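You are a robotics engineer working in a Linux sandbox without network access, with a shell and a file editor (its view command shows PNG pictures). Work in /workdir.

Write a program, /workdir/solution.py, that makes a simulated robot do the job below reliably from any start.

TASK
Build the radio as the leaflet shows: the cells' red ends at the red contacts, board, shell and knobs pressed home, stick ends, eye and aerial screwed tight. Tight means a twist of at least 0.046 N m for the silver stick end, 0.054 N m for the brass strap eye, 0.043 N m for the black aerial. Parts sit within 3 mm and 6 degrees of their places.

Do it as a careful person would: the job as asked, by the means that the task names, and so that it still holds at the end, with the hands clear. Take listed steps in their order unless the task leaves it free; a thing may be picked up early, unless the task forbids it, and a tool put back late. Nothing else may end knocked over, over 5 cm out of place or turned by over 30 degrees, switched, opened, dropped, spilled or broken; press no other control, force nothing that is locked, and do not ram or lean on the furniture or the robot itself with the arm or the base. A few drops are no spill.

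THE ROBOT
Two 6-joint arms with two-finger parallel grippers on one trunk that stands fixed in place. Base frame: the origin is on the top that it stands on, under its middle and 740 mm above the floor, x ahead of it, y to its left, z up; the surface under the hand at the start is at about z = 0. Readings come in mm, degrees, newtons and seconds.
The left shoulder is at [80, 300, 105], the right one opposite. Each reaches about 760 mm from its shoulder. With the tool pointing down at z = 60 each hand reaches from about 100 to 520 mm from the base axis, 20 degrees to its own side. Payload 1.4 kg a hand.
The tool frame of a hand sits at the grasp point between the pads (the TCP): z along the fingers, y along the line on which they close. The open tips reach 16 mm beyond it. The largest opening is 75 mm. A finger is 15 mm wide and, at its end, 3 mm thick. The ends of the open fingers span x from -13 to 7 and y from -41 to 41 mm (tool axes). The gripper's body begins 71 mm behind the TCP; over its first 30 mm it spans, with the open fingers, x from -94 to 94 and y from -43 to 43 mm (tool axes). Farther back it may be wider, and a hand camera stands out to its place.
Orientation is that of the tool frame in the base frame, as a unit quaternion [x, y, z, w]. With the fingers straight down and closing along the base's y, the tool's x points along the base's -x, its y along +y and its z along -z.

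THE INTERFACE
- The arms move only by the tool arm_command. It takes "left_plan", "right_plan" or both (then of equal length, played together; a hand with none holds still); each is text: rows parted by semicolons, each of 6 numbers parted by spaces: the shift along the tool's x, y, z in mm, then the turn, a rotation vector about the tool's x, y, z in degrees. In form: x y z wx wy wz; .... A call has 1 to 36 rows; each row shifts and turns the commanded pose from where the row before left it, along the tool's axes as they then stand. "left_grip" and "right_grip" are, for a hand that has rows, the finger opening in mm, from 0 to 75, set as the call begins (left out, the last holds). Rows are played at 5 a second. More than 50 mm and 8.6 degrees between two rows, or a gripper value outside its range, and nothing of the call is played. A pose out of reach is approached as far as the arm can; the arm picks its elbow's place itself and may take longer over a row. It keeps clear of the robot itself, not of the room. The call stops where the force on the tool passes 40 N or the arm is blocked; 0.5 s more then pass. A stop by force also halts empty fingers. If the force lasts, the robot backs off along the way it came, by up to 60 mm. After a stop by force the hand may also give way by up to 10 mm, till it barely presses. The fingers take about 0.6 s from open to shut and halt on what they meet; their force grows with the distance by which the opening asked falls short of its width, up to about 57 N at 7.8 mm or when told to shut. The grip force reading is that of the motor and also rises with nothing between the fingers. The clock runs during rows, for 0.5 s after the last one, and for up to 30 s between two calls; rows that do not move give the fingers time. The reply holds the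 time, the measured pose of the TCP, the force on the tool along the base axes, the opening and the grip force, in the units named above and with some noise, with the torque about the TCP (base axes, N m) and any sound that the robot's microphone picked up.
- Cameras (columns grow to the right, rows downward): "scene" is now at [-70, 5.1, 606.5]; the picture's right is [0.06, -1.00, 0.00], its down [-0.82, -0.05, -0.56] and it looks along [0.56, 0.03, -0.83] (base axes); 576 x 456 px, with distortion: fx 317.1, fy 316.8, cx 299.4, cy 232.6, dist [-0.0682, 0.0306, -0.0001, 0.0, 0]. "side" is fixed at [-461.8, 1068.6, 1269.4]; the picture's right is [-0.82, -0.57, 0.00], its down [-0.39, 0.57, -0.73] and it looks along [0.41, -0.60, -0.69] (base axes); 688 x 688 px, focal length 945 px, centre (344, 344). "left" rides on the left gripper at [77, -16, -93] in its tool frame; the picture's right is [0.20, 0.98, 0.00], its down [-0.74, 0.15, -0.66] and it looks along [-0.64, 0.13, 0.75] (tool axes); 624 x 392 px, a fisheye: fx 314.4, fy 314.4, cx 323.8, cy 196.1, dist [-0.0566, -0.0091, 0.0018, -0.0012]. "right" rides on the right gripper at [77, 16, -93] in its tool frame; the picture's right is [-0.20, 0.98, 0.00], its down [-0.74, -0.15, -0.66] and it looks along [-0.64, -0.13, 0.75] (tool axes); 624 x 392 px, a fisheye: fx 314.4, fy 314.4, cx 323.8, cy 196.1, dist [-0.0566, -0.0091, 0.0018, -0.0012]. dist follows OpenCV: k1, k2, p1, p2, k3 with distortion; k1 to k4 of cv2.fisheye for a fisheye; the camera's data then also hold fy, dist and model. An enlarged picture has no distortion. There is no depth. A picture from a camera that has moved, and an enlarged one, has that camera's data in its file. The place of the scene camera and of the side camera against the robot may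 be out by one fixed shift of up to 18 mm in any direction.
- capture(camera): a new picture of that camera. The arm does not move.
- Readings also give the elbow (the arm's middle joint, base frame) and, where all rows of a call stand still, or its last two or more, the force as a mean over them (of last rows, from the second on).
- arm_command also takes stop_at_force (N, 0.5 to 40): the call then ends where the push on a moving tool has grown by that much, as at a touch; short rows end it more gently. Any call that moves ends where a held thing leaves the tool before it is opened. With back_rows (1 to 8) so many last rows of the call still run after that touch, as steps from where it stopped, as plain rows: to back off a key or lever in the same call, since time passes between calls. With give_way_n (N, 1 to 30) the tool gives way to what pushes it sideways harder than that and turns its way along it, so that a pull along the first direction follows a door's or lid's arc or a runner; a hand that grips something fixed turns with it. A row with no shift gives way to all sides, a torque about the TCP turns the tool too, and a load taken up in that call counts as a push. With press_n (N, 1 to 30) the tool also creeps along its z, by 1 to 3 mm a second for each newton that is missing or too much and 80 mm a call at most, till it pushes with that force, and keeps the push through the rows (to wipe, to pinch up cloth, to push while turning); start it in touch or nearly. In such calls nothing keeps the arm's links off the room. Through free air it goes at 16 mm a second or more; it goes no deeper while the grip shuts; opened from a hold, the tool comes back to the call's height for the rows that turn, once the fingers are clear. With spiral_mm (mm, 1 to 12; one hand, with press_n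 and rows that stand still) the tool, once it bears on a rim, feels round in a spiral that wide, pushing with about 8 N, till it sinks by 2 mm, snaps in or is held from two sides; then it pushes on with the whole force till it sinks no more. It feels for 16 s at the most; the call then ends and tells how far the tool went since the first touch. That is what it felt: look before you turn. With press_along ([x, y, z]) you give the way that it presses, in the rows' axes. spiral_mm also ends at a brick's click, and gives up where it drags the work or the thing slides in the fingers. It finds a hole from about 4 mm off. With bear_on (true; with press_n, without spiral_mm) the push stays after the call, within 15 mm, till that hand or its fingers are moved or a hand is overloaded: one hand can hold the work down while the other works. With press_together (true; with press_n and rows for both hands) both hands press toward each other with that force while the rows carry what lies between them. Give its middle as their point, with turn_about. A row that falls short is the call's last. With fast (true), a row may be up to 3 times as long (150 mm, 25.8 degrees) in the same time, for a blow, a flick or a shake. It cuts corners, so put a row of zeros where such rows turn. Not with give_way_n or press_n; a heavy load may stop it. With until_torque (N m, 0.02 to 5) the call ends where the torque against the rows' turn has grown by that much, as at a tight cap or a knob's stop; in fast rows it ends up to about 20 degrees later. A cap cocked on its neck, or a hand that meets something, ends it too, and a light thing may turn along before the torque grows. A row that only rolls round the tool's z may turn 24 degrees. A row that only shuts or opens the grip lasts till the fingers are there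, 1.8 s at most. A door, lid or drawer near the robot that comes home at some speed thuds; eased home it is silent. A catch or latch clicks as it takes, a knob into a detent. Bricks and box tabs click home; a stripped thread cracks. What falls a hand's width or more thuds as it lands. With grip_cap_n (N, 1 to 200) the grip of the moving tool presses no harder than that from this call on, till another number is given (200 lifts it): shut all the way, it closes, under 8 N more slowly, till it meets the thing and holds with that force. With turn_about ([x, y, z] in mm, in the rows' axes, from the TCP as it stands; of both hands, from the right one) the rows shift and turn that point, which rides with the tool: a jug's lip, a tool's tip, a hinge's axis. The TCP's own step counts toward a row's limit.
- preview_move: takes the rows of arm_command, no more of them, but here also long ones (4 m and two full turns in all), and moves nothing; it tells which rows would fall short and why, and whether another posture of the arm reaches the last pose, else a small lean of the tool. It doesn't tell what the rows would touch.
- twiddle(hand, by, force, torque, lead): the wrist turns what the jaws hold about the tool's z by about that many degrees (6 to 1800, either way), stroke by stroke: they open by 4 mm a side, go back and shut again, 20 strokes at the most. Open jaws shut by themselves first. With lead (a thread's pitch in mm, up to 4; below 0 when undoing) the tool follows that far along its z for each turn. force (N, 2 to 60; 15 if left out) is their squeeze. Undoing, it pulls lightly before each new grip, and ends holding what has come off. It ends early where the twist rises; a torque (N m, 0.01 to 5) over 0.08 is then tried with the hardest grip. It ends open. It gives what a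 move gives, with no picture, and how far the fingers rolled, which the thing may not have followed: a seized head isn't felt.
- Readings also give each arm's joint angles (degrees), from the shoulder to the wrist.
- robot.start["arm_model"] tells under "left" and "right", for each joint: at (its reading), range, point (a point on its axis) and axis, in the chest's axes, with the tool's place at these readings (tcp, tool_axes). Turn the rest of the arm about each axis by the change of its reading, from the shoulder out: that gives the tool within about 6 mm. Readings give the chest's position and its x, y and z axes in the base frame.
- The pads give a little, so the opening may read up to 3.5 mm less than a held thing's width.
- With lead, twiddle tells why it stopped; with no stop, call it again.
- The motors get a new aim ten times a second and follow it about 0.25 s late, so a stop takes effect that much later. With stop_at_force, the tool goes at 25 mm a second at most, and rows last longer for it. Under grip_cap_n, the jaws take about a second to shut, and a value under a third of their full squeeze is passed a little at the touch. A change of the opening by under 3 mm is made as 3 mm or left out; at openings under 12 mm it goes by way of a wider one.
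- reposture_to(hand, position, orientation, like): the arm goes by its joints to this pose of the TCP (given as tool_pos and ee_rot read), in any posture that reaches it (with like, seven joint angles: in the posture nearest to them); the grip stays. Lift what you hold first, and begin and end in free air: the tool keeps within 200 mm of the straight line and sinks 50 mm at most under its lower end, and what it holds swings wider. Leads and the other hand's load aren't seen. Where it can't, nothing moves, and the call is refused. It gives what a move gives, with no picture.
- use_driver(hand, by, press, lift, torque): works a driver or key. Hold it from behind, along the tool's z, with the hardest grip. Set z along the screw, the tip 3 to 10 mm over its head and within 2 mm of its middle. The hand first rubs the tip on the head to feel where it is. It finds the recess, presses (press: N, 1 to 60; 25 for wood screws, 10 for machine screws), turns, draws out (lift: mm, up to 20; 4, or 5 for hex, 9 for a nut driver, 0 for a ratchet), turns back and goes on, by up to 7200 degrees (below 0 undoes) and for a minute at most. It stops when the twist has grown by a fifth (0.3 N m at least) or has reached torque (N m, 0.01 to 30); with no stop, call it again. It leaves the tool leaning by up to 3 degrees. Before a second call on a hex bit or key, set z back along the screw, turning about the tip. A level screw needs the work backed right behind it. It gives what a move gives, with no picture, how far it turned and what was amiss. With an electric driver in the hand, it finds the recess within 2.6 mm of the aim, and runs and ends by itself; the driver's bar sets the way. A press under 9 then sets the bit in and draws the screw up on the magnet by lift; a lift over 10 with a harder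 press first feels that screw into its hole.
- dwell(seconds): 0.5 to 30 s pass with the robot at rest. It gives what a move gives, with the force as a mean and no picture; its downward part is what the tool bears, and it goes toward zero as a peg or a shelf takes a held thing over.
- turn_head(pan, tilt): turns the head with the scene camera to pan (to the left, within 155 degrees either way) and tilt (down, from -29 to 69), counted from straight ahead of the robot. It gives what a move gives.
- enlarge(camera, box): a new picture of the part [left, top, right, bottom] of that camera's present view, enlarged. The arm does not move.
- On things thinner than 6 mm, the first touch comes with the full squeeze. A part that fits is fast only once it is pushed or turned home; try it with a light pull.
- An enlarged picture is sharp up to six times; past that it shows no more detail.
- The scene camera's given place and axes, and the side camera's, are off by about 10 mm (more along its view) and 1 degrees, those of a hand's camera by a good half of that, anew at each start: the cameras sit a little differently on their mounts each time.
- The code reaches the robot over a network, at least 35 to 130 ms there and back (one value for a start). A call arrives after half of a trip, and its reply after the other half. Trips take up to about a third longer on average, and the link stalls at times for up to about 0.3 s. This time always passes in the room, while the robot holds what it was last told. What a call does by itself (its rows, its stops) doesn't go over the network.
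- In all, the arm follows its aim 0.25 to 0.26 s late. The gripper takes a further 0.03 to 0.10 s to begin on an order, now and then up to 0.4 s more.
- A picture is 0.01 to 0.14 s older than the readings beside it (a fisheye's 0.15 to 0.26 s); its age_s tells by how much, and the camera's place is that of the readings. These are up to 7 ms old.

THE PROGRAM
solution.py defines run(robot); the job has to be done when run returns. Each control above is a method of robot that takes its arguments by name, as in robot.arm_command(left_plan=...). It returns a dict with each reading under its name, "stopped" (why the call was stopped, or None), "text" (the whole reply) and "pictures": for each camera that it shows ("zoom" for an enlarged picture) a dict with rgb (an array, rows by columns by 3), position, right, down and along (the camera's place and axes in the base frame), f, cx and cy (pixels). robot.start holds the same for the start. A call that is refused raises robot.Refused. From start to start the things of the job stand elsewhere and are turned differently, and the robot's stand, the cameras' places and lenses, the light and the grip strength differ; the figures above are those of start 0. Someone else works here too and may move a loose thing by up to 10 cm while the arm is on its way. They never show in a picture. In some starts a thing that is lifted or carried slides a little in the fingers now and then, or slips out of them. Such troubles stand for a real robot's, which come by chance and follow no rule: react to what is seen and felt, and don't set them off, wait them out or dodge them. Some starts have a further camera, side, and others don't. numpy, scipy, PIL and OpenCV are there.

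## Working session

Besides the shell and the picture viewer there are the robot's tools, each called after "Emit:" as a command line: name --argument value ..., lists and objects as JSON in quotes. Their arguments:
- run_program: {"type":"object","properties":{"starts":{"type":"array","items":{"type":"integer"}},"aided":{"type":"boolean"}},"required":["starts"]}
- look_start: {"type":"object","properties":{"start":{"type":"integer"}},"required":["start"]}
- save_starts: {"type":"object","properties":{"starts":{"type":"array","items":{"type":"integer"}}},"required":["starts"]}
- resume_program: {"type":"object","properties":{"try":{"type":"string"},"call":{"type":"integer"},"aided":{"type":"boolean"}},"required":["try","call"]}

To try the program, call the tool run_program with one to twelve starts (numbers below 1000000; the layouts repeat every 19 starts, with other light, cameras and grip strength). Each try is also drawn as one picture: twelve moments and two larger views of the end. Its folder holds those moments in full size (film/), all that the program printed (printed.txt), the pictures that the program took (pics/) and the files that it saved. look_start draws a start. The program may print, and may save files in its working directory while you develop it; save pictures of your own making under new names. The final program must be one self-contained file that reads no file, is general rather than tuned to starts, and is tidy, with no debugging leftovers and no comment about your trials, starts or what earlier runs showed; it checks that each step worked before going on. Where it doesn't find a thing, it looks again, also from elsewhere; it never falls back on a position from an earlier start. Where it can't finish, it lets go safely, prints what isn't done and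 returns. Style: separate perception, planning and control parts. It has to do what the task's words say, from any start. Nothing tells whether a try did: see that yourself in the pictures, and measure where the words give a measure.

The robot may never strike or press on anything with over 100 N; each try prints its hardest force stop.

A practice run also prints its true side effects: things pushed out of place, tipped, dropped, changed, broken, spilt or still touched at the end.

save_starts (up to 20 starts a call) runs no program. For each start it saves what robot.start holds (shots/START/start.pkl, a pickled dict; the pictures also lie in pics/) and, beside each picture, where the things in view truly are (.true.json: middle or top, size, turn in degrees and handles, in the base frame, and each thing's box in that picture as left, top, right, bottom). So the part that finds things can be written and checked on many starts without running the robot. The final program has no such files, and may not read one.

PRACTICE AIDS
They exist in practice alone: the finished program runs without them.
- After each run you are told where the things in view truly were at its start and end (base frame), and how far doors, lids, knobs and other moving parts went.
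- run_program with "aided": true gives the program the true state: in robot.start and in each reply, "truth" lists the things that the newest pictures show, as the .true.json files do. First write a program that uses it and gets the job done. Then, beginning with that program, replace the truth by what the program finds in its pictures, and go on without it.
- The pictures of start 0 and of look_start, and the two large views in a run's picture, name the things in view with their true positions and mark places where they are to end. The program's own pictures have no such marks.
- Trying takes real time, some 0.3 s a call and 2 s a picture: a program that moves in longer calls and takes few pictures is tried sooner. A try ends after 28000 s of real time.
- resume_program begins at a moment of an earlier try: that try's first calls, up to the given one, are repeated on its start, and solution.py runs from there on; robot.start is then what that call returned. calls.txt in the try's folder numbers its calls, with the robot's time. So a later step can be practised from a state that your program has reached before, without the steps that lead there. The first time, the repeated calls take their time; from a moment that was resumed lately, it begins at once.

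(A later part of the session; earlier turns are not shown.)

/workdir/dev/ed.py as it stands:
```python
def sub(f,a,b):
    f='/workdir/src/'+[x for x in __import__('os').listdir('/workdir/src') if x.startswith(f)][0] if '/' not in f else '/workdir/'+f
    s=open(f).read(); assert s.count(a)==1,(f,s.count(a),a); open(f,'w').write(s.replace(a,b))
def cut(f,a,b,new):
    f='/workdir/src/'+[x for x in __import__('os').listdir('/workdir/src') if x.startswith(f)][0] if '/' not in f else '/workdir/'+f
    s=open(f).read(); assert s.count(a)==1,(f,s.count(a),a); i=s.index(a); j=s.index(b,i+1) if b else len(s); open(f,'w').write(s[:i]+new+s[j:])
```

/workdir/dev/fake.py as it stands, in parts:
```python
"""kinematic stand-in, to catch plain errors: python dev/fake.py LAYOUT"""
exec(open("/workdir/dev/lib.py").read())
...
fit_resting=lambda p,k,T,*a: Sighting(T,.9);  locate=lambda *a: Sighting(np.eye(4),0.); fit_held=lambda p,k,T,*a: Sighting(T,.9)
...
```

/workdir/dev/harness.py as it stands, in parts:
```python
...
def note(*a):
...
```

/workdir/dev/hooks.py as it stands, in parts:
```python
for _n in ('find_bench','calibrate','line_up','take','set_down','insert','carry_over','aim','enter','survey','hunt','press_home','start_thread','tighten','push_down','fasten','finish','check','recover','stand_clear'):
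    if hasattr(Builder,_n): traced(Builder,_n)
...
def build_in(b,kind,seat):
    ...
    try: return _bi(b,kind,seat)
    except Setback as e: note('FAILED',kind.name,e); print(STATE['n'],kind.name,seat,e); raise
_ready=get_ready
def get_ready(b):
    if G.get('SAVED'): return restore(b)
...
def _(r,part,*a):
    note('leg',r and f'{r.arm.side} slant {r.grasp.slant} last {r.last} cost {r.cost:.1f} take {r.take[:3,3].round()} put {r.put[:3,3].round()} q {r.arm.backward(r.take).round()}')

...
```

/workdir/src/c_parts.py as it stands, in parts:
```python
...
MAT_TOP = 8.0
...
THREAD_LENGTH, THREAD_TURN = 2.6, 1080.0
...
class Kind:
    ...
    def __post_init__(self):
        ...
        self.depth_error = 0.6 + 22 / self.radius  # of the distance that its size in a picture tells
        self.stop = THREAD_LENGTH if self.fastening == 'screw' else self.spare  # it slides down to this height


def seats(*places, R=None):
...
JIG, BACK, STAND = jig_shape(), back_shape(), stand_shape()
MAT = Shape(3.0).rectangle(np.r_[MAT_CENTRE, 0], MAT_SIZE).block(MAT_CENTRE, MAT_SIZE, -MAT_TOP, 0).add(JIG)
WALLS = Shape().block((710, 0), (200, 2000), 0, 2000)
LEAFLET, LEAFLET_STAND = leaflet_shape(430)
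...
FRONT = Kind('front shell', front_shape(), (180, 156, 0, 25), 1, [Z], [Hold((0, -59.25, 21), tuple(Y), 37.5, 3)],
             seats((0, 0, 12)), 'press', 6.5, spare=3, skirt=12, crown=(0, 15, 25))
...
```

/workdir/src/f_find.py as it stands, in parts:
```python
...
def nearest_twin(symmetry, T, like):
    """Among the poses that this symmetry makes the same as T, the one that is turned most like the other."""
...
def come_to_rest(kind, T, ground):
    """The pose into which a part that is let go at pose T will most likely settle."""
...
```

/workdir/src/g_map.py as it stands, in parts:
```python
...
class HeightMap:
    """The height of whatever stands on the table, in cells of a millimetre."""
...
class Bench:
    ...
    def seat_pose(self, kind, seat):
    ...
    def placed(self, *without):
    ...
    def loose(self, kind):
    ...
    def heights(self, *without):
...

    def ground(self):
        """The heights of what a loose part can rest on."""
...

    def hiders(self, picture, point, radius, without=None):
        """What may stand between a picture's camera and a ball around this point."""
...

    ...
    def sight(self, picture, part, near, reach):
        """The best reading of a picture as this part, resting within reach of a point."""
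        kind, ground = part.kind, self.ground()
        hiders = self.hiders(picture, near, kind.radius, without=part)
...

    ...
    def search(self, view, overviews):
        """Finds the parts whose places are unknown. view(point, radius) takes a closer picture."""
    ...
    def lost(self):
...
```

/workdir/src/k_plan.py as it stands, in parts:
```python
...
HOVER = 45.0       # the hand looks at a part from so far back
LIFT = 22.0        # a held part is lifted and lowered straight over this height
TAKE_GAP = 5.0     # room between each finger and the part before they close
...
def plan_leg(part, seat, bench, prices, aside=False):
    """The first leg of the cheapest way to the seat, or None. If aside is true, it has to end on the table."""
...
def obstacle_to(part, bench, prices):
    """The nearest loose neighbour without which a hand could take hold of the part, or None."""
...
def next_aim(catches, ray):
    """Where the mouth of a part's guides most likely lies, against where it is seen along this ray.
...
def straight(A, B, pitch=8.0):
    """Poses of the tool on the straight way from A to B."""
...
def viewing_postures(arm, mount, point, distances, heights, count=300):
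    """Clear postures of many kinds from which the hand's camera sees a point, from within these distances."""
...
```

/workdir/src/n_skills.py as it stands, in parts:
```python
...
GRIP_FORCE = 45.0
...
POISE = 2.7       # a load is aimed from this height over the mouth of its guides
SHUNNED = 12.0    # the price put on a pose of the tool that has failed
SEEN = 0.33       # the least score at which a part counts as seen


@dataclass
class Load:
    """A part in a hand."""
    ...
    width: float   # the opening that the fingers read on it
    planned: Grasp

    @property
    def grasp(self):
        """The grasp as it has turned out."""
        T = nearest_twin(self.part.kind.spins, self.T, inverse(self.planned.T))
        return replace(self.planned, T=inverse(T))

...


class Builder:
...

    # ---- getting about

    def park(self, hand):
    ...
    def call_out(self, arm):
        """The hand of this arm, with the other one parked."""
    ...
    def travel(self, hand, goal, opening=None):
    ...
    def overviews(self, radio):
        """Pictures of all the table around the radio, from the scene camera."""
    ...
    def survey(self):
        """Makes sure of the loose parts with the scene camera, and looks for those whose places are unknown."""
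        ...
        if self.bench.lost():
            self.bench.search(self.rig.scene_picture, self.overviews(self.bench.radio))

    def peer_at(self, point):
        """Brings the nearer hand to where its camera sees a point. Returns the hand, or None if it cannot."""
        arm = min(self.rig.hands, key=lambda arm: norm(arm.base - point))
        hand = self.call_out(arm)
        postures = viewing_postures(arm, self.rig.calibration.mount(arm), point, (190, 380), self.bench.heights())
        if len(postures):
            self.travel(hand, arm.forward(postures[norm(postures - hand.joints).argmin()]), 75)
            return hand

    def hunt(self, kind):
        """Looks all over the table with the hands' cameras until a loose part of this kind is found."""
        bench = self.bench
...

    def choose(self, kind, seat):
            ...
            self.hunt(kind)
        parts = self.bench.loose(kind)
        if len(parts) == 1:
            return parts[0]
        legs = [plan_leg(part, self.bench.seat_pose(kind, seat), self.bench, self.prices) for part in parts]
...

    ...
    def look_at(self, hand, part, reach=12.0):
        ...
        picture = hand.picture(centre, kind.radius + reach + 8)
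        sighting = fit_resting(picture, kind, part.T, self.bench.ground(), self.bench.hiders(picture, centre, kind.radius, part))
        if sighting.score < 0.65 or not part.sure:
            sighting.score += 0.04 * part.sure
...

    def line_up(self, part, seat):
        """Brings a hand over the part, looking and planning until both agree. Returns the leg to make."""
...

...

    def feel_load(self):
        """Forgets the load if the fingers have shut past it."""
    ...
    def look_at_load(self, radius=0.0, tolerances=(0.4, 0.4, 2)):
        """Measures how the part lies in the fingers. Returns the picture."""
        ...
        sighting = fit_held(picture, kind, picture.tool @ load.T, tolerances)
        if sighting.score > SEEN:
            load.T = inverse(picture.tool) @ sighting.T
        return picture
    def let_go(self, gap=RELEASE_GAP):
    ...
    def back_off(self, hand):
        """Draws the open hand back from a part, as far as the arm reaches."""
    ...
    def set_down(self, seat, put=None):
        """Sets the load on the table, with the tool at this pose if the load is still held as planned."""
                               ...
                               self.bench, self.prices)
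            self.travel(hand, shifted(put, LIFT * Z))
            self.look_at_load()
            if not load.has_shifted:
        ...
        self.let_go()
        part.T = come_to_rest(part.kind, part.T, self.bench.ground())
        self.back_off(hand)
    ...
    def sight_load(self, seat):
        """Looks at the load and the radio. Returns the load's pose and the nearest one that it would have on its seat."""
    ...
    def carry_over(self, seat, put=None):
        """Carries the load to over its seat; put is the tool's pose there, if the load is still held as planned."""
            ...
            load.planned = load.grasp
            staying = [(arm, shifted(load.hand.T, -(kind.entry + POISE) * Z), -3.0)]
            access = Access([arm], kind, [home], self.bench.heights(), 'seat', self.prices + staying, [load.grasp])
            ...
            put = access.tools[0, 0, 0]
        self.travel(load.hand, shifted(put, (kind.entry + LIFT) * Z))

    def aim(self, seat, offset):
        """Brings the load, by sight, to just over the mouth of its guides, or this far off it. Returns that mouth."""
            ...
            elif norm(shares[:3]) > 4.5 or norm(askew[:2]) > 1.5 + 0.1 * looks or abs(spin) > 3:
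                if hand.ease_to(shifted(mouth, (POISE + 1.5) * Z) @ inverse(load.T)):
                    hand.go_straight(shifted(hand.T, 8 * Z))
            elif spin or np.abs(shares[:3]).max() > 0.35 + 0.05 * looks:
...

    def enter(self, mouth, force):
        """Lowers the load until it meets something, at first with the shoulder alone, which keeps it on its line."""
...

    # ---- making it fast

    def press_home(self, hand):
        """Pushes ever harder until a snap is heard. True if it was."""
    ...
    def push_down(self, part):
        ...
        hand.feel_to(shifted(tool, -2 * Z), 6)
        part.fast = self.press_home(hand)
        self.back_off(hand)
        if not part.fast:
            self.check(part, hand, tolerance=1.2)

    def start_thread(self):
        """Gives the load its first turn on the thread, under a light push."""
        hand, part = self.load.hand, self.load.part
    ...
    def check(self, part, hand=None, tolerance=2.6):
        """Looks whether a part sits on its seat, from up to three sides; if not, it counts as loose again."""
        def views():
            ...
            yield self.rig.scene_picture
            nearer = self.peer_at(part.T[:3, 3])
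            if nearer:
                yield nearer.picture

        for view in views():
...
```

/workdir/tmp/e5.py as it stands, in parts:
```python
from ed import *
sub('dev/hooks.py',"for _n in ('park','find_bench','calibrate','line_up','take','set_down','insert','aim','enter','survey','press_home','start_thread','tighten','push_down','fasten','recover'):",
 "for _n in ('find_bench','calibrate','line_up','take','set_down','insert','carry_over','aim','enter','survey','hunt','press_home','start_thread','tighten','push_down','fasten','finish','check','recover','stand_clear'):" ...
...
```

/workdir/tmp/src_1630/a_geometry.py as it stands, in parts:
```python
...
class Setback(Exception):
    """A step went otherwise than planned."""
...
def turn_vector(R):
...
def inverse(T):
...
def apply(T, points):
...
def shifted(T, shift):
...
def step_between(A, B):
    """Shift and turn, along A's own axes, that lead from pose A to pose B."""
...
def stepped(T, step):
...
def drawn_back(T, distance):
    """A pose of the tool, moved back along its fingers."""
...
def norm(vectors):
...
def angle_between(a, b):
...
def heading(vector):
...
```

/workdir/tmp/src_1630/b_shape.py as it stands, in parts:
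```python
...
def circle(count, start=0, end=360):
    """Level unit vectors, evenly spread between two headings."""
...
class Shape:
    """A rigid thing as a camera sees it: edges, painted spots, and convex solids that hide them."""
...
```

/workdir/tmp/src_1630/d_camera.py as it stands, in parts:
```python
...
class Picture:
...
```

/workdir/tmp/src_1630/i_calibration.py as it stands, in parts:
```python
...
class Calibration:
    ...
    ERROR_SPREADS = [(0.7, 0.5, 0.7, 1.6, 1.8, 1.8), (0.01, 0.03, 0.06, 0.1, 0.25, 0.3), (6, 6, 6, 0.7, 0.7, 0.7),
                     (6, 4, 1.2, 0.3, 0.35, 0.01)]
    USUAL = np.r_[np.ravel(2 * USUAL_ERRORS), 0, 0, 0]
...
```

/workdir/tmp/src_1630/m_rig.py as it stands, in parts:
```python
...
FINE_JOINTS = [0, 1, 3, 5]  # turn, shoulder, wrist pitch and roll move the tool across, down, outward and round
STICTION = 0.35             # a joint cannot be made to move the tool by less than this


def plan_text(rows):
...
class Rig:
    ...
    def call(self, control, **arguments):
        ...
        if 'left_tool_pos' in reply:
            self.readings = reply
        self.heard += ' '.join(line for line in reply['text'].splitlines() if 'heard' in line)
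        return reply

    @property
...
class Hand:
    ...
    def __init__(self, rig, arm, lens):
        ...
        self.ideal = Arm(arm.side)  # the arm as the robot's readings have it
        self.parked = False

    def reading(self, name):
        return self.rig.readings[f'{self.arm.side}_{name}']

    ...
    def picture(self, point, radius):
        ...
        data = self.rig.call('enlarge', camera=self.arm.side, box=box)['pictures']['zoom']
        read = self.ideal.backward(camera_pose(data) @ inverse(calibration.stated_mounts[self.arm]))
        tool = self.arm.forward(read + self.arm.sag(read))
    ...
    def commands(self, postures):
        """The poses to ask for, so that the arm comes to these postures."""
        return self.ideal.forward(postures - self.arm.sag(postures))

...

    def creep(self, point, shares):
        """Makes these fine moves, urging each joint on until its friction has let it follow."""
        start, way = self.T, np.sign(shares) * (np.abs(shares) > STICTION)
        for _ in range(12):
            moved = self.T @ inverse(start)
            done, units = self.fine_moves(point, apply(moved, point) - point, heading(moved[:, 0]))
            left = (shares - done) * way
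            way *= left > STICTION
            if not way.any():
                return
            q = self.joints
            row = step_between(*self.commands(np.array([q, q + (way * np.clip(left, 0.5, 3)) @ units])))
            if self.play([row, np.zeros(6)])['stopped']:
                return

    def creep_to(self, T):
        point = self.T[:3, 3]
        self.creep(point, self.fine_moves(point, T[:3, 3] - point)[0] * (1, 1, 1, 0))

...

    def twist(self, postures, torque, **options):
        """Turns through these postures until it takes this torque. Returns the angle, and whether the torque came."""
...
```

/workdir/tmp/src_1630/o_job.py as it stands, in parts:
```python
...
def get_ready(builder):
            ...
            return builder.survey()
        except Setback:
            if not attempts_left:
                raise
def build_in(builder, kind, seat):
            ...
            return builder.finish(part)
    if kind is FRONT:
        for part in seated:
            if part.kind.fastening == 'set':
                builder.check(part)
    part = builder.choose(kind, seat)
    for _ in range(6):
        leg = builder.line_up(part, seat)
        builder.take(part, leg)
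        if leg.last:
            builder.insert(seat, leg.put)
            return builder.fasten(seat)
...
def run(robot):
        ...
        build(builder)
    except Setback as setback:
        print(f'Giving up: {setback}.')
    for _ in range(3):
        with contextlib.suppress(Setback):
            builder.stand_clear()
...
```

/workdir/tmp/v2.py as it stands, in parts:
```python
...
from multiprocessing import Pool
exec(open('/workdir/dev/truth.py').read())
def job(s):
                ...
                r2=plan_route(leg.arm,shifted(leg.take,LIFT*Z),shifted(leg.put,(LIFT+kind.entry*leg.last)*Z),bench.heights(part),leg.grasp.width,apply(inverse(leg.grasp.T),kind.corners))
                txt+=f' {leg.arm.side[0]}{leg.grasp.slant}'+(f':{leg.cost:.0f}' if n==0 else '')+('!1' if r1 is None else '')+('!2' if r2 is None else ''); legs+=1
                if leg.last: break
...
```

View /workdir/tmp/a.png

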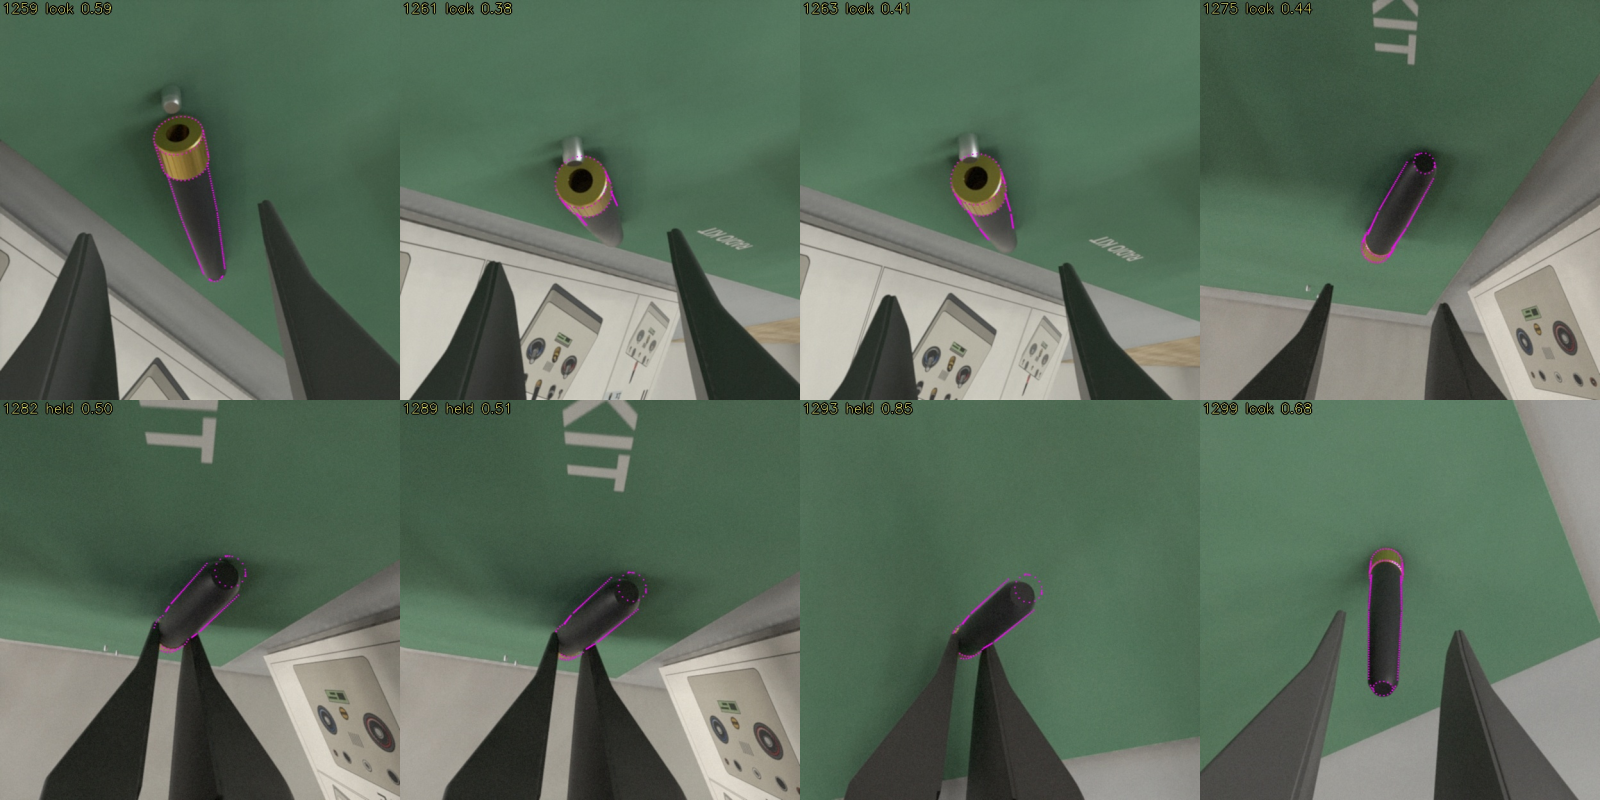

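```bash
cd /workdir; export PYTHONPATH=$PYTHONPATH:/workdir/dev; rm -rf tmp/src_1700; cp -r src tmp/src_1700
cat > tmp/e1.py <<'E'
from ed import *
# ---- rig
sub('m_','''STICTION = 0.35             # a joint cannot be made to move the tool by less than this
''','''STICTION = 0.35             # a joint cannot be made to move the tool by less than this
SLACK = 0.15                # the turning joint lags behind its reading by up to so many degrees, either way
''')
sub('m_','''            self.readings = reply
''','''            self.readings = reply
            for hand in self.hands.values():
                hand.follow_slack()
''')
sub('m_','''        self.parked = False

    def reading''','''        self.parked = False
        self.slack, self.last_turn = 0.0, self.ideal.backward(self.read_pose)[0]

    def reading''')
sub('m_','''    @property
    def joints(self):
        read = self.ideal.backward(self.read_pose)
        return read + self.arm.sag(read)
''','''    def follow_slack(self):
        turn_now = self.ideal.backward(self.read_pose)[0]
        self.slack, self.last_turn = np.clip(self.slack + turn_now - self.last_turn, -SLACK, SLACK), turn_now

    def read_joints(self, read_pose):
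        return self.ideal.backward(read_pose) - self.slack * np.eye(6)[0]

    @property
    def joints(self):
        read = self.read_joints(self.read_pose)
        return read + self.arm.sag(read)
''')
sub('m_','''        read = self.ideal.backward(camera_pose(data) @''','''        read = self.read_joints(camera_pose(data) @''')
sub('m_','''        return self.ideal.forward(postures - self.arm.sag(postures))''','''        return self.ideal.forward(postures - self.arm.sag(postures) + self.slack * np.eye(6)[0])''')
cut('m_','    def creep(self','    def creep_to(','''    def creep(self, point, shares):
        """Makes these fine moves, urging each joint on until its friction has let it follow."""
        start, way, urged = self.T, np.sign(shares) * (np.abs(shares) > STICTION), np.zeros(4)
        for _ in range(12):
            moved = self.T @ inverse(start)
            done, units = self.fine_moves(point, apply(moved, point) - point, heading(moved[:, 0]))
            left = (shares - done) * way
            way *= (left > STICTION) & (urged - done * way < 9)
            if not way.any():
                return
            steps = np.abs(way) * np.clip(left, 0.5, 3)
            change = (way * steps) @ units
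            change[0] += abs(way[0]) * (way[0] * SLACK - self.slack) / 2
            urged += steps
            if self.play([step_between(*self.commands(self.joints + [0 * change, change])), np.zeros(6)])['stopped']:
                return

''')
sub('m_','''    def twist(self''','''    def rub(self, force, radius):
        """Pushes straight down while the upright tool goes round a small circle."""
        points = radius * np.vstack([0 * X, X / 2, circle(12), X, X / 2, 0 * X])
        self.play([np.r_[step, 0, 0, 0] for step in np.diff(points, axis=0)], **self.pushing(force))

    def twist(self''')
E
python tmp/e1.py; grep -n "def circle" -A4 src/*.py; cat src/a_geometry.py | head -30; cat dev/harness.py
```

```text
src/b_shape.py:7:def circle(count, start=0, end=360):
src/b_shape.py-8-    """Level unit vectors, evenly spread between two headings."""
src/b_shape.py-9-    a = np.radians(start + (end - start) * (np.arange(count) + 0.5) / count)
src/b_shape.py-10-    return np.c_[np.cos(a), np.sin(a), 0 * a]
src/b_shape.py-11-
"""Builds the kit radio with two arms.

Parts of this file:
  geometry    poses and rotations
  shapes      what the kit's parts and the fingers look like
  perception  cameras, fitting shapes to pictures, finding parts
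  arms        kinematics and the correction of the readings by sight
  planning    grasps, views, free places and paths
  control     moves and the skills made of them
  job         the leaflet's steps

Lengths are in mm, angles in degrees, forces in N. Poses are 4 x 4 matrices.
"""
import collections
import contextlib
import functools
import itertools
from dataclasses import dataclass, replace

import cv2
import numpy as np
from scipy.spatial import ConvexHull
from scipy.spatial.transform import Rotation


class Setback(Exception):
    """A step went otherwise than planned."""


# ======================================================================


# ---------------- development harness ----------------
import pickle, time, os, traceback
np.set_printoptions(precision=2, suppress=True, linewidth=200)
TRACE = open('trace.txt', 'w'); STATE = dict(n=0, pics=0, t0=time.time(), depth=0, builder=None, truth=None, t=0)
def note(*a):
    print(f'[{STATE["n"]:4d} {STATE["t"]:6.1f}]' + ' ' * STATE['depth'], *a, file=TRACE, flush=True)
SKIP = ('stops so far', 'stopped in row', 't:', 'left_', 'right_', 'chest', 'head pan', 'left joints allow', 'right joints allow')
def slim(d): return {**d, 'pictures': {k: {**v, 'rgb': np.zeros(v['rgb'].shape[:2] + (0,), np.uint8)} for k, v in d['pictures'].items()}}
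class Spy:
    def __init__(s, r): s.r = r; s.start = pickle.loads(START) if 'START' in G else r.start; pickle.dump(slim(s.start), open('start.pkl', 'wb')); s.Refused = r.Refused; STATE['truth'] = r.start.get('truth')
    def __getattr__(s, name):
        def f(**k):
            STATE['n'] += 1
            try: r = getattr(s.r, name)(**k)
            except s.r.Refused as e: note('REFUSED', name, e); raise
            STATE['t'] = r.get('t', STATE['t'])
            if r.get('truth'): STATE['truth'] = r['truth']
            if name in ('enlarge', 'capture'): STATE['data'] = r['pictures']; return r
            h = k.get('hand') or ('left' if 'left_plan' in k else 'right')
            extra = ' | '.join(l for l in r['text'].split('\n') if not l.startswith(SKIP))
            opts = {a: (round(v, 2) if isinstance(v, float) else v) for a, v in k.items() if not a.endswith('plan') and a != 'press_along'}
            if name == 'preview_move' or h + '_tool_pos' not in r: note(' .', name, extra); return r
            b = STATE['builder']; p = pose(r[h + '_tool_pos'], Rotation.from_quat(r[h + '_ee_rot']).as_matrix())
            T = p
            if b: hd = list(b.rig.hands.values())[h == 'right']; q = hd.ideal.backward(p); T = hd.arm.forward(q + hd.arm.sag(q))
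            note(' .', h[0], name[:7], k.get(h + '_plan', ';').count(';') + 1, opts or '', T[:3, 3], 'F', r[h + '_force'], *(['M', r[h + '_torque'], 'roll', r[h + '_joint angles'][-1]] if 'until_torque' in k or STATE.get('M') else []), 'w', r[h + '_width'], r[h + '_gripper_force'], r['stopped'] or '', extra)
            return r
        return f
def shot(pic, items, text, hiders=()):
    STATE['pics'] += 1; im = np.clip(255 * (pic.rgb / 255.) ** (1 / 1.3), 0, 255).astype(np.uint8)
    for k, (sh, T) in enumerate(items):
        for p in Outline(pic, sh, T, hiders, limit=2000).pixels:
            cv2.circle(im, tuple(np.round(p * 16).astype(int)), 9, [(255, 0, 255), (0, 255, 255), (255, 255, 0)][k % 3], -1, cv2.LINE_AA, 4)
    for c, w in (((0, 0, 0), 4), ((255, 255, 0), 1)): cv2.putText(im, f'{STATE["n"]} {text}', (3, 20), 0, .7, c, w)
    os.makedirs('look', exist_ok=True); cv2.imwrite(f'look/{STATE["n"]:04d}_{STATE["pics"]:03d}.jpg', im[..., ::-1])
def keep(tag, pic, **more):
    os.makedirs('keep', exist_ok=True)
    d = dict(tag=tag, jpg=cv2.imencode('.jpg', pic.rgb, [1, 97])[1], f=pic.f, centre=pic.centre, T=pic.T, tool=getattr(pic, 'tool', None), read=getattr(pic, 'read', None), truth=STATE['truth'], n=STATE['n'], **more)
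    b = STATE['builder']
    if b and b.bench: d.update(radio=b.bench.radio, parts=[(p.kind.name, p.T, p.seat) for p in b.bench.parts], widths=[h.width for h in b.rig.hands.values()])
    pickle.dump(d, open(f'keep/{STATE["n"]:04d}_{tag}.pkl', 'wb'))
def after(owner, name):
    def deco(g):
        f = owner[name] if isinstance(owner, dict) else getattr(owner, name)
        def w(*a, **k):
            r = f(*a, **k); g(r, *a, **k); return r
        owner.__setitem__(name, w) if isinstance(owner, dict) else setattr(owner, name, w)
    return deco
def traced(cls, name):
    f = getattr(cls, name)
    def w(s, *a, **k):
        note(name, *[x.kind.name if isinstance(x, Part) else x.name if isinstance(x, Kind) else x for x in a if isinstance(x, (Part, Kind, int))]); STATE['depth'] += 1
        try: return f(s, *a, **k)
        except Setback as e: note('SETBACK', name, e); raise
        finally: STATE['depth'] -= 1
    setattr(cls, name, w)
def off_truth(kind, T):
    c = apply(STATE.get('to_true', np.eye(4)) @ T, kind.middle); d = [c - t['centre'] for t in STATE['truth'] or [] if kind.name in t['name']]
    return min(d, key=norm).round(1) if d else None
G = globals()
exec(HOOKS)
_run = run
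def run(robot):
    _init = Builder.__init__
    def init(s, r): _init(s, r); STATE['builder'] = s
    Builder.__init__ = init
    try: (G.get('dev_run') or _run)(Spy(robot))
    except Exception: note(traceback.format_exc()); print(traceback.format_exc()[-700:])
    print('real', round(time.time() - STATE['t0']), 'cpu', round(time.process_time()))
```

```bash
cd /workdir; export PYTHONPATH=$PYTHONPATH:/workdir/dev
cat > tmp/e2.py <<'E'
from ed import *
sub('c_','''WALLS = Shape()''','''PERCH = Shape().block(O, (190, 166), 0, 16)  # the back shell, as it bears a front shell that has not gone home
WALLS = Shape()''')
cut('g_','    def ground(self):','    def hiders(','''    def ground(self, kind):
        """The heights of what a loose part of this kind can rest on."""
        if kind is FRONT:
            return HeightMap([(MAT, self.radio), (PERCH, self.radio)])
        seated = [(part.kind.shape, part.T) for part in self.placed() if part.seat is not None]
        return HeightMap([(MAT, self.radio), (BACK, self.radio)] + seated)

''')
sub('g_','kind, ground = part.kind, self.ground()','kind, ground = part.kind, self.ground(part.kind)')
sub('i_','(6, 4, 1.2, 0.3, 0.35, 0.01)]','(11, 5, 1.2, 0.3, 0.35, 0.01)]')
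sub('n_','''SEEN = 0.33       # the least score at which a part counts as seen
''','''SEEN = 0.33       # the least score at which a part counts as seen
GLIMPSED = 0.18   # under this score, what is between the fingers is not the part as it was expected
''')
sub('n_','''    planned: Grasp

''','''    planned: Grasp
    score: float = 0.0  # of its last sighting

''')
sub('n_','''    # ---- getting about
''','''    @contextlib.contextmanager
    def shunning(self, arm, tool):
        """Puts a price on a pose of the tool if what is tried with it fails."""
        try:
            yield
        except Setback:
            self.prices.append((arm, tool, SHUNNED))
            raise

    # ---- getting about
''')
sub('n_','SHUNNED = 12.0    #','SHUNNED = 8.0     #')
sub('n_','''            self.bench.search(self.rig.scene_picture, self.overviews(self.bench.radio))
''','''            self.bench.search(self.rig.scene_picture, self.overviews(self.bench.radio))
            self.hunt()
''')
cut('n_','    def hunt(self','        parts = self.bench.loose(kind)','''    def hunt(self):
        """Looks all over the table with the hands' cameras until no part is missing."""
        bench = self.bench
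        spots = [(x, bench.radio[1, 3] + y, MAT_TOP) for y in (0, 200, 400, -200, -400) for x in (160, 400)]
        for spot in [*bench.last_seen, *np.array(spots)]:
            if not bench.lost():
                return
            with contextlib.suppress(Setback):
                hand = self.peer_at(spot)
                bench.search(hand.picture, [hand.picture(spot, 170)])
        bench.misses.clear()

    def choose(self, kind, seat):
        """The loose part of this kind that is easiest to get to the seat."""
        if not self.bench.loose(kind):
            self.survey()
''')
sub('n_','''        if len(parts) == 1:
''','''        if not parts:
            raise Setback(f'no {kind.name} is in sight')
        if len(parts) == 1:
''')
cut('n_','    def peer_at(','    def hunt(','''    def peer_at(self, point):
        """Brings the nearer hand to where its camera sees a point. Returns that hand."""
        for arm in sorted(self.rig.hands, key=lambda arm: norm(arm.base - point)):
            postures = viewing_postures(arm, self.rig.calibration.mount(arm), point, (190, 380), self.bench.heights())
            if len(postures):
                hand = self.call_out(arm)
                self.travel(hand, arm.forward(postures[norm(postures - hand.joints).argmin()]), 75)
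                return hand
        raise Setback('no hand can look there')

''')
sub('n_','''        sighting = fit_resting(picture, kind, part.T, self.bench.ground(), self.bench.hiders(picture, centre, kind.radius, part))
''','''        hiders = self.bench.hiders(picture, centre, kind.radius, part)
        sighting = fit_resting(picture, kind, part.T, self.bench.ground(kind), hiders)
''')
cut('n_','    def line_up(','    def feel_load(','''    def line_up(self, part, seat, aside=False):
        """Brings a hand over the part, looking and planning until both agree. Returns the leg to make."""
        staying = []
        for looks in range(8):
            leg = plan_leg(part, self.bench.seat_pose(part.kind, seat), self.bench, self.prices + staying, aside)
            if leg is None:
                self.make_way(part, aside)
                continue
            hand, hover = self.call_out(leg.arm), drawn_back(leg.take, HOVER)
            miss = step_between(hand.T, hover)
            if staying and norm(miss[:3]) < 7 and norm(miss[3:]) < 9:
                return leg
            with self.shunning(leg.arm, leg.take):
                self.travel(hand, hover, min(75, leg.grasp.width + 24))
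            self.look_at(hand, part)
            staying = [(leg.arm, leg.take, -3.0 - 2 * looks)]
        raise Setback(f'the hand does not come to rest over the {part.kind.name}')

    def make_way(self, part, is_obstacle):
        """Has a closer look at a part that no hand can get at, or else moves a neighbour away from it."""
        centre = apply(part.T, part.kind.middle)
        if not part.sure:
            return self.look_at(self.peer_at(centre), part)
        obstacle = None if is_obstacle else obstacle_to(part, self.bench, self.prices)
        if obstacle is None:
            part.sure = False
            raise Setback(f'no hand can get the {part.kind.name} to its seat')
        self.bench.reserved.append(centre)
        leg = self.line_up(obstacle, 0, aside=True)
        self.take(obstacle, leg)
        self.set_down(0, leg.put)

    def close_on(self, part, hand, grasp, goal):
        """Shuts the fingers on a part that lies between them, and makes sure that it is the part."""
        hand.creep_to(goal)
        hand.grip(0, grip_cap_n=GRIP_FORCE)
        if grasp.width - 4.5 < hand.width < grasp.width + 0.5:
            centred = stepped(goal, step_between(goal, hand.T) * (1, 0, 1, 0, 1, 0))
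            self.load = Load(part, hand, inverse(centred) @ part.T, hand.width, grasp)
            self.look_at_load(tolerances=(5, 5, 0.4))
        if not self.load or self.load.score < GLIMPSED:
            self.load, part.sure = None, False
            hand.grip(grasp.width + 2 * grasp.gap)
            raise Setback(f'the fingers did not close on the {part.kind.name}')
        part.T = None

    def take(self, part, leg):
        hand, grasp, goal = self.rig.hands[leg.arm], leg.grasp, leg.take
        with self.shunning(leg.arm, goal):
            hand.go_straight(drawn_back(goal, 30), grasp.width + 2 * grasp.gap)
            if grasp.gap < TAKE_GAP:
                hand.ease_to(drawn_back(goal, 15))
                hand.creep_to(drawn_back(goal, 15))
            if hand.ease_to(drawn_back(goal, 1)):
                raise Setback(f'something is in the way of the {part.kind.name}')
            self.close_on(part, hand, grasp, goal)
            for _ in range(2 * leg.last):
                if abs(step_between(grasp.T, self.load.grasp.T)[0]) > max(2.2, 0.12 * grasp.width):
                    self.let_go(grasp.gap)
                    self.close_on(part, hand, grasp, nearest_twin(part.kind.spins, part.T, hand.T @ inverse(grasp.T)) @ grasp.T)
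            hand.go_straight(shifted(hand.T, LIFT * Z))

''')
sub('n_','''        if sighting.score > SEEN:
            load.T''','''        load.score = sighting.score
        if sighting.score > SEEN:
            load.T''')
sub('n_','''            self.travel(hand, shifted(put, LIFT * Z))
            self.look_at_load()''','''            with self.shunning(hand.arm, put):
                self.travel(hand, shifted(put, LIFT * Z))
            self.look_at_load()''')
sub('n_','come_to_rest(part.kind, part.T, self.bench.ground())','come_to_rest(part.kind, part.T, self.bench.ground(part.kind))')
sub('n_','''        self.travel(load.hand, shifted(put, (kind.entry + LIFT) * Z))''','''        with self.shunning(arm, put):
            self.travel(load.hand, shifted(put, (kind.entry + kind.skirt + LIFT) * Z))''')
sub('n_','''            staying = [(arm, shifted(load.hand.T, -(kind.entry + POISE) * Z), -3.0)]''','''            staying = [(arm, shifted(load.hand.T, (home - load.hand.T @ load.T)[2, 3] * Z), -3.0)]''')
sub('n_','''                if hand.ease_to(shifted(mouth, (POISE + 1.5) * Z) @ inverse(load.T)):
''','''                height = max(POISE + 1.5, (actual - mouth)[2, 3] - LIFT)
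                if hand.ease_to(shifted(mouth, height * Z) @ inverse(load.T)):
''')
cut('n_','    def enter(self','    # ---- making it fast','''    def enter(self, mouth, forces):
        """Lowers the load until it is in, or has withstood each of these pushes.

        At first the shoulder alone moves, which keeps the load on its line.
        """
        hand, kind = self.load.hand, self.load.part.kind
        point = (hand.T @ self.load.T)[:3, 3]
        shares, units = hand.fine_moves(point, mouth[:3, 3] - point)
        first = hand.joints + np.arange(1.2, shares[1] + 4.5, 1.2)[:, None] * units[1]
        inside = shifted(mouth, (kind.stop - kind.entry) * Z) @ inverse(self.load.T)
        goal = shifted(inside, -(0.5 if kind.spare else 3) * Z)
        path = np.vstack([first, hand.arm.backward(straight(hand.arm.forward(first[-1]), goal, 1.5)[1:])])
        for force in forces:
            if hand.T[2, 3] > inside[2, 3] + 1 + 0.1 * kind.entry and not self.rig.snapped:
                hand.feel_along(path[~(hand.arm.forward(path)[:, 2, 3] > hand.T[2, 3] - 0.5)], force)

    def insert(self, seat, put):
        """Carries the load to its seat and gets it into its guides, trying afresh wherever it is caught."""
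        load = self.load
        hand, kind = load.hand, load.part.kind
        self.carry_over(seat, put)
        self.rig.heard, catches = '', []
        for _ in range(8):
            ray = (hand.T @ load.T - hand.T @ self.rig.calibration.mount(hand.arm))[:3, 3]
            self.enter(self.aim(seat, next_aim(catches, ray)), kind.pushes)
            actual, home = self.sight_load(seat)
            miss = apply(actual, kind.middle) - apply(home, kind.middle)
            raised = np.cross(Z, turn_vector(actual[:3, :3] @ home[:3, :3].T))
            height = miss[2] + 0.4 * max(norm(raised) - 1.5, 0)
            if self.rig.snapped or height < (kind.entry + kind.stop) / 2 and norm(miss[:2]) < 5:
                return
            catches.append((miss - kind.entry * Z, raised))
            lift = max(kind.entry + POISE - miss[2], 2.5) + kind.radius * np.radians(norm(raised))
            if lift < 5:
                hand.creep(actual[:3, 3], np.array([0, -lift, 0, 0]))
            else:
                hand.go_straight(shifted(hand.T, (lift + 2) * Z))
        self.prices.append((hand.arm, home @ inverse(load.T), SHUNNED))
        raise Setback(f'the {kind.name} does not go into its guides')

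''')
sub('n_','''        part.fast = self.press_home(hand)
        self.back_off(hand)
''','''        part.fast = self.press_home(hand)
        for radius in (3.5, 5.5):
            if part.kind is FRONT and not part.fast:
                hand.rub(8, radius)
                part.fast = self.press_home(hand)
        self.back_off(hand)
''')
sub('n_','''            nearer = self.peer_at(part.T[:3, 3])
            if nearer:
                yield nearer.picture
''','''            yield self.peer_at(part.T[:3, 3]).picture
''')
sub('c_','''        self.stop = THREAD_LENGTH if self.fastening == 'screw' else self.spare  # it slides down to this height
''','''        self.stop = THREAD_LENGTH if self.fastening == 'screw' else self.spare  # it slides down to this height
        self.pushes = (6, 7, 9) if self.holds[0].closing is None else (7, 11, 16)  # N, one after another, to get it in
''')
sub('o_','''    if kind is FRONT:
        for part in seated:
            if part.kind.fastening == 'set':
                builder.check(part)
    part = builder.choose(kind, seat)
''','''    part = builder.choose(kind, seat)
    if kind is FRONT and norm((part.T - builder.bench.radio)[:2, 3]) > 100:
        for inner in seated:
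            if inner.kind.fastening == 'set':
                builder.check(inner)
''')
sub('o_','''        except Setback:
            if not attempts_left''','''        except Exception:
            if not attempts_left''')
sub('o_','''        except Setback:
            setbacks''','''        except Exception:
            setbacks''')
sub('o_','''    except Setback as setback:
        print(f'Giving up: {setback}.')
    for _ in range(3):
        with contextlib.suppress(Setback):''','''    except Exception as trouble:
        print(f'Giving up: {trouble}.')
    for _ in range(3):
        with contextlib.suppress(Exception):''')
# hooks
sub('dev/hooks.py',"'hunt','press_home'","'hunt','make_way','press_home'")
sub('dev/hooks.py',"slant {r.grasp.slant} last","slant {slant(r.grasp)} last")
sub('dev/hooks.py',"""    except Setback as e: note('FAILED',kind.name,e); print(STATE['n'],kind.name,seat,e); raise
""","""    except Setback as e: note('FAILED',kind.name,e); print(STATE['n'],kind.name,seat,e); raise
    except Exception as e: note('FAILED BUG',traceback.format_exc()); print(STATE['n'],'BUG',traceback.format_exc()[-300:]); raise
""")
sub('dev/harness.py',"""        except Setback as e: note('SETBACK', name, e); raise
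""","""        except Setback as e: note('SETBACK', name, e); raise
        except Exception as e:
            if not getattr(e, 'told', 0): e.told = 1; note('BUG', traceback.format_exc()); print('BUG', name, repr(e))
            raise
""")
open('/workdir/dev/truth.py','a').write('''def slant(g): return f"{angle_between(g.T[:3,2],-Z):.0f}"+('m' if g.cost>6 else '')+('g' if g.gap<TAKE_GAP else '')
''')
sub('dev/fake.py',"leg.grasp.slant","slant(leg.grasp)")
E
python tmp/e2.py; grep -n "slant" tmp/v2.py; cat tmp/v2.py
```

```text
16:                txt+=f' {leg.arm.side[0]}{leg.grasp.slant}'+(f':{leg.cost:.0f}' if n==0 else '')+('!1' if r1 is None else '')+('!2' if r2 is None else ''); legs+=1
exec(open('/workdir/dev/lib.py').read())
import json,time,pickle
from multiprocessing import Pool
exec(open('/workdir/dev/truth.py').read())
def job(s):
    bench=real_bench(s); out=[]; t0=time.time(); legs=0
    for kind in LEAFLET_ORDER:
        for i in range(len(kind.seats)):
            seat=bench.seat_pose(kind,i); txt=''; P=bench.loose(kind); part=P[0] if len(P)==1 else min(P,key=lambda p:getattr(plan_leg(p,seat,bench,[]),'cost',1e9))
            for n in range(5):
                leg=plan_leg(part,seat,bench,[])
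                if leg is None: txt+=' NONE'; pickle.dump(dict(L=s,parts=[(p.T,p.seat) for p in bench.parts],k=bench.parts.index(part),i=i),open(f'tmp/fail/{s}_{kind.name.split()[-1]}{i}.pkl','wb')); break
                hov=stepped(leg.take,np.r_[0,0,-HOVER,0,0,0]); home=leg.arm.forward(np.array([0,0,100,70,90,0.]))
                r1=plan_route(leg.arm,home,hov,bench.heights(),min(75,leg.grasp.width+24))
                r2=plan_route(leg.arm,shifted(leg.take,LIFT*Z),shifted(leg.put,(LIFT+kind.entry*leg.last)*Z),bench.heights(part),leg.grasp.width,apply(inverse(leg.grasp.T),kind.corners))
                txt+=f' {leg.arm.side[0]}{leg.grasp.slant}'+(f':{leg.cost:.0f}' if n==0 else '')+('!1' if r1 is None else '')+('!2' if r2 is None else ''); legs+=1
                if leg.last: break
                part.T=come_to_rest(kind,leg.put@inverse(leg.grasp.T),bench.ground())
            part.T=seat; part.seat=i; out.append(kind.name.split()[-1][:4]+txt)
    return f'{s} legs {legs} {time.time()-t0:.0f}s: '+'|'.join(out)
for r in Pool(2).imap(job,[int(a) for a in sys.argv[1:]] or range(19)): print(r,flush=True)
```

```bash
cd /workdir; export PYTHONPATH=$PYTHONPATH:/workdir/dev OMP_NUM_THREADS=1 OPENBLAS_NUM_THREADS=1
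cat > tmp/e3.py <<'E'
from ed import *
sub('c_',"(6, 7, 9) if self.holds[0].closing is None else (7, 11, 16)  # N, one after another, to get it in","(7, 11, 16) if self.spins and self.fastening == 'set' else (6, 7, 9)  # N, to get it into its guides")
sub('tmp/v2.py',"{leg.grasp.slant}","{slant(leg.grasp)}")
sub('tmp/v2.py',"bench.ground()","bench.ground(kind)")
sub('tmp/v2.py',"LIFT+kind.entry*leg.last","LIFT+(kind.entry+kind.skirt)*leg.last")
E
python tmp/e3.py; (timeout 500 python dev/fake.py 5 2>&1 | tail -42 | cut -c1-150 | paste -sd' ' ) & (timeout 500 python dev/fake.py 17 2>&1 | tail -62 | cut -c1-150| paste -sd' '); wait
```

```text
main board 2 10    leg right 0 False 15.8    leg left 0 True 0.5 cell 38 62    leg left 90 True -0.8 cell 57 85    leg left 90 True -0.4 radio module 76 108    leg right 0 False 15.3    leg left 0 True 0.4 display 111 171    leg right 15 True 8.9 red gimbal 132 208    leg left 0 True 2.3 blue gimbal 153 241    leg right 15 True 8.0 switch 173 271    leg left 15 True 7.9 switch 193 305    leg right 15 True 7.6 front shell 214 338    leg left 0 False 14.2    leg left 0 True -0.9 front shell 257 390 strap eye 264 403    leg left 0 True 3.2 knob 308 515    leg left 0 True -1.0 knob 329 543    leg left 0 True 0.7 stick end 350 576    leg right 52 False 29.2    leg left 0 True 4.3 stick end 408 724    leg right 135 False 54.9    leg right 52 False 29.3    leg left 0 True 4.5 aerial 482 898    leg left 15 True 14.6 528 1019.1999999999962
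main board 2 10    leg right 0 True 5.6 cell 23 42    leg left 90 True -0.7 cell 44 77    leg right 90 True -0.7 radio module 64 109    leg right 15 True 5.8 display 83 132    leg right 0 True -0.2 red gimbal 102 160    leg left 0 True 3.9 blue gimbal 123 198    leg right 45 False 28.3    leg right 0 True 0.7 switch 157 249    leg right 0 False 16.3    leg left 0 True 1.8 switch 193 306    leg right 0 True 5.0 front shell 213 336    leg left 0 True -1.2 front shell 242 368 strap eye 249 381    leg left 45 False 25.3    leg left 0 True 2.4 knob 307 514    leg left 0 True -1.7 knob 328 542    leg left 108 False 46.0    leg left 45 False 22.4    leg left 0 True 0.3 stick end 377 609    leg right 52 False 29.8    leg left 0 True 4.8 stick end 434 754    leg right 90m False 54.8    leg right 52 False 29.6    leg left 0 True 4.9 aerial 509 927    leg left 15 True 14.6 554 1046.9999999999957
```

```bash
cd /workdir; export PYTHONPATH=$PYTHONPATH:/workdir/dev OMP_NUM_THREADS=1 OPENBLAS_NUM_THREADS=1
python dev/build.py dev; python -c "import ast;ast.parse(open('solution.py').read())"; rm -rf tmp/src_025; cp -r src tmp/src_025
nohup python tmp/v2.py > tmp/v2.out 2>&1 &
tail -n2 runs/023_start*/printed.txt | head -40; free -m
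```

```text
2934 lines
==> runs/023_start77/printed.txt <==
The radio is built.
real 5325 cpu 330

==> runs/023_start78/printed.txt <==

real 1971 cpu 193

==> runs/023_start80/printed.txt <==
The radio is built.
real 4165 cpu 241

==> runs/023_start84/printed.txt <==
Not built in: cell, front shell, strap eye, knob, knob, stick end, stick end, aerial.
real 2697 cpu 237

==> runs/023_start87/printed.txt <==
Not built in: switch, front shell, strap eye, knob, knob, stick end, stick end, aerial.
real 2609 cpu 269

==> runs/023_start89/printed.txt <==

real 2227 cpu 200

==> runs/023_start91/printed.txt <==
Not built in: front shell, strap eye, knob, knob, stick end, stick end, aerial.
real 2321 cpu 270

==> runs/023_start92/printed.txt <==
Not built in: red gimbal, blue gimbal, switch, switch, front shell, strap eye, knob, knob, stick end, stick end, aerial.
real 1349 cpu 143
               total        used        free      shared  buff/cache   available
Mem:            3984         382        3502          13         346        3602
Swap:              0           0           0
```

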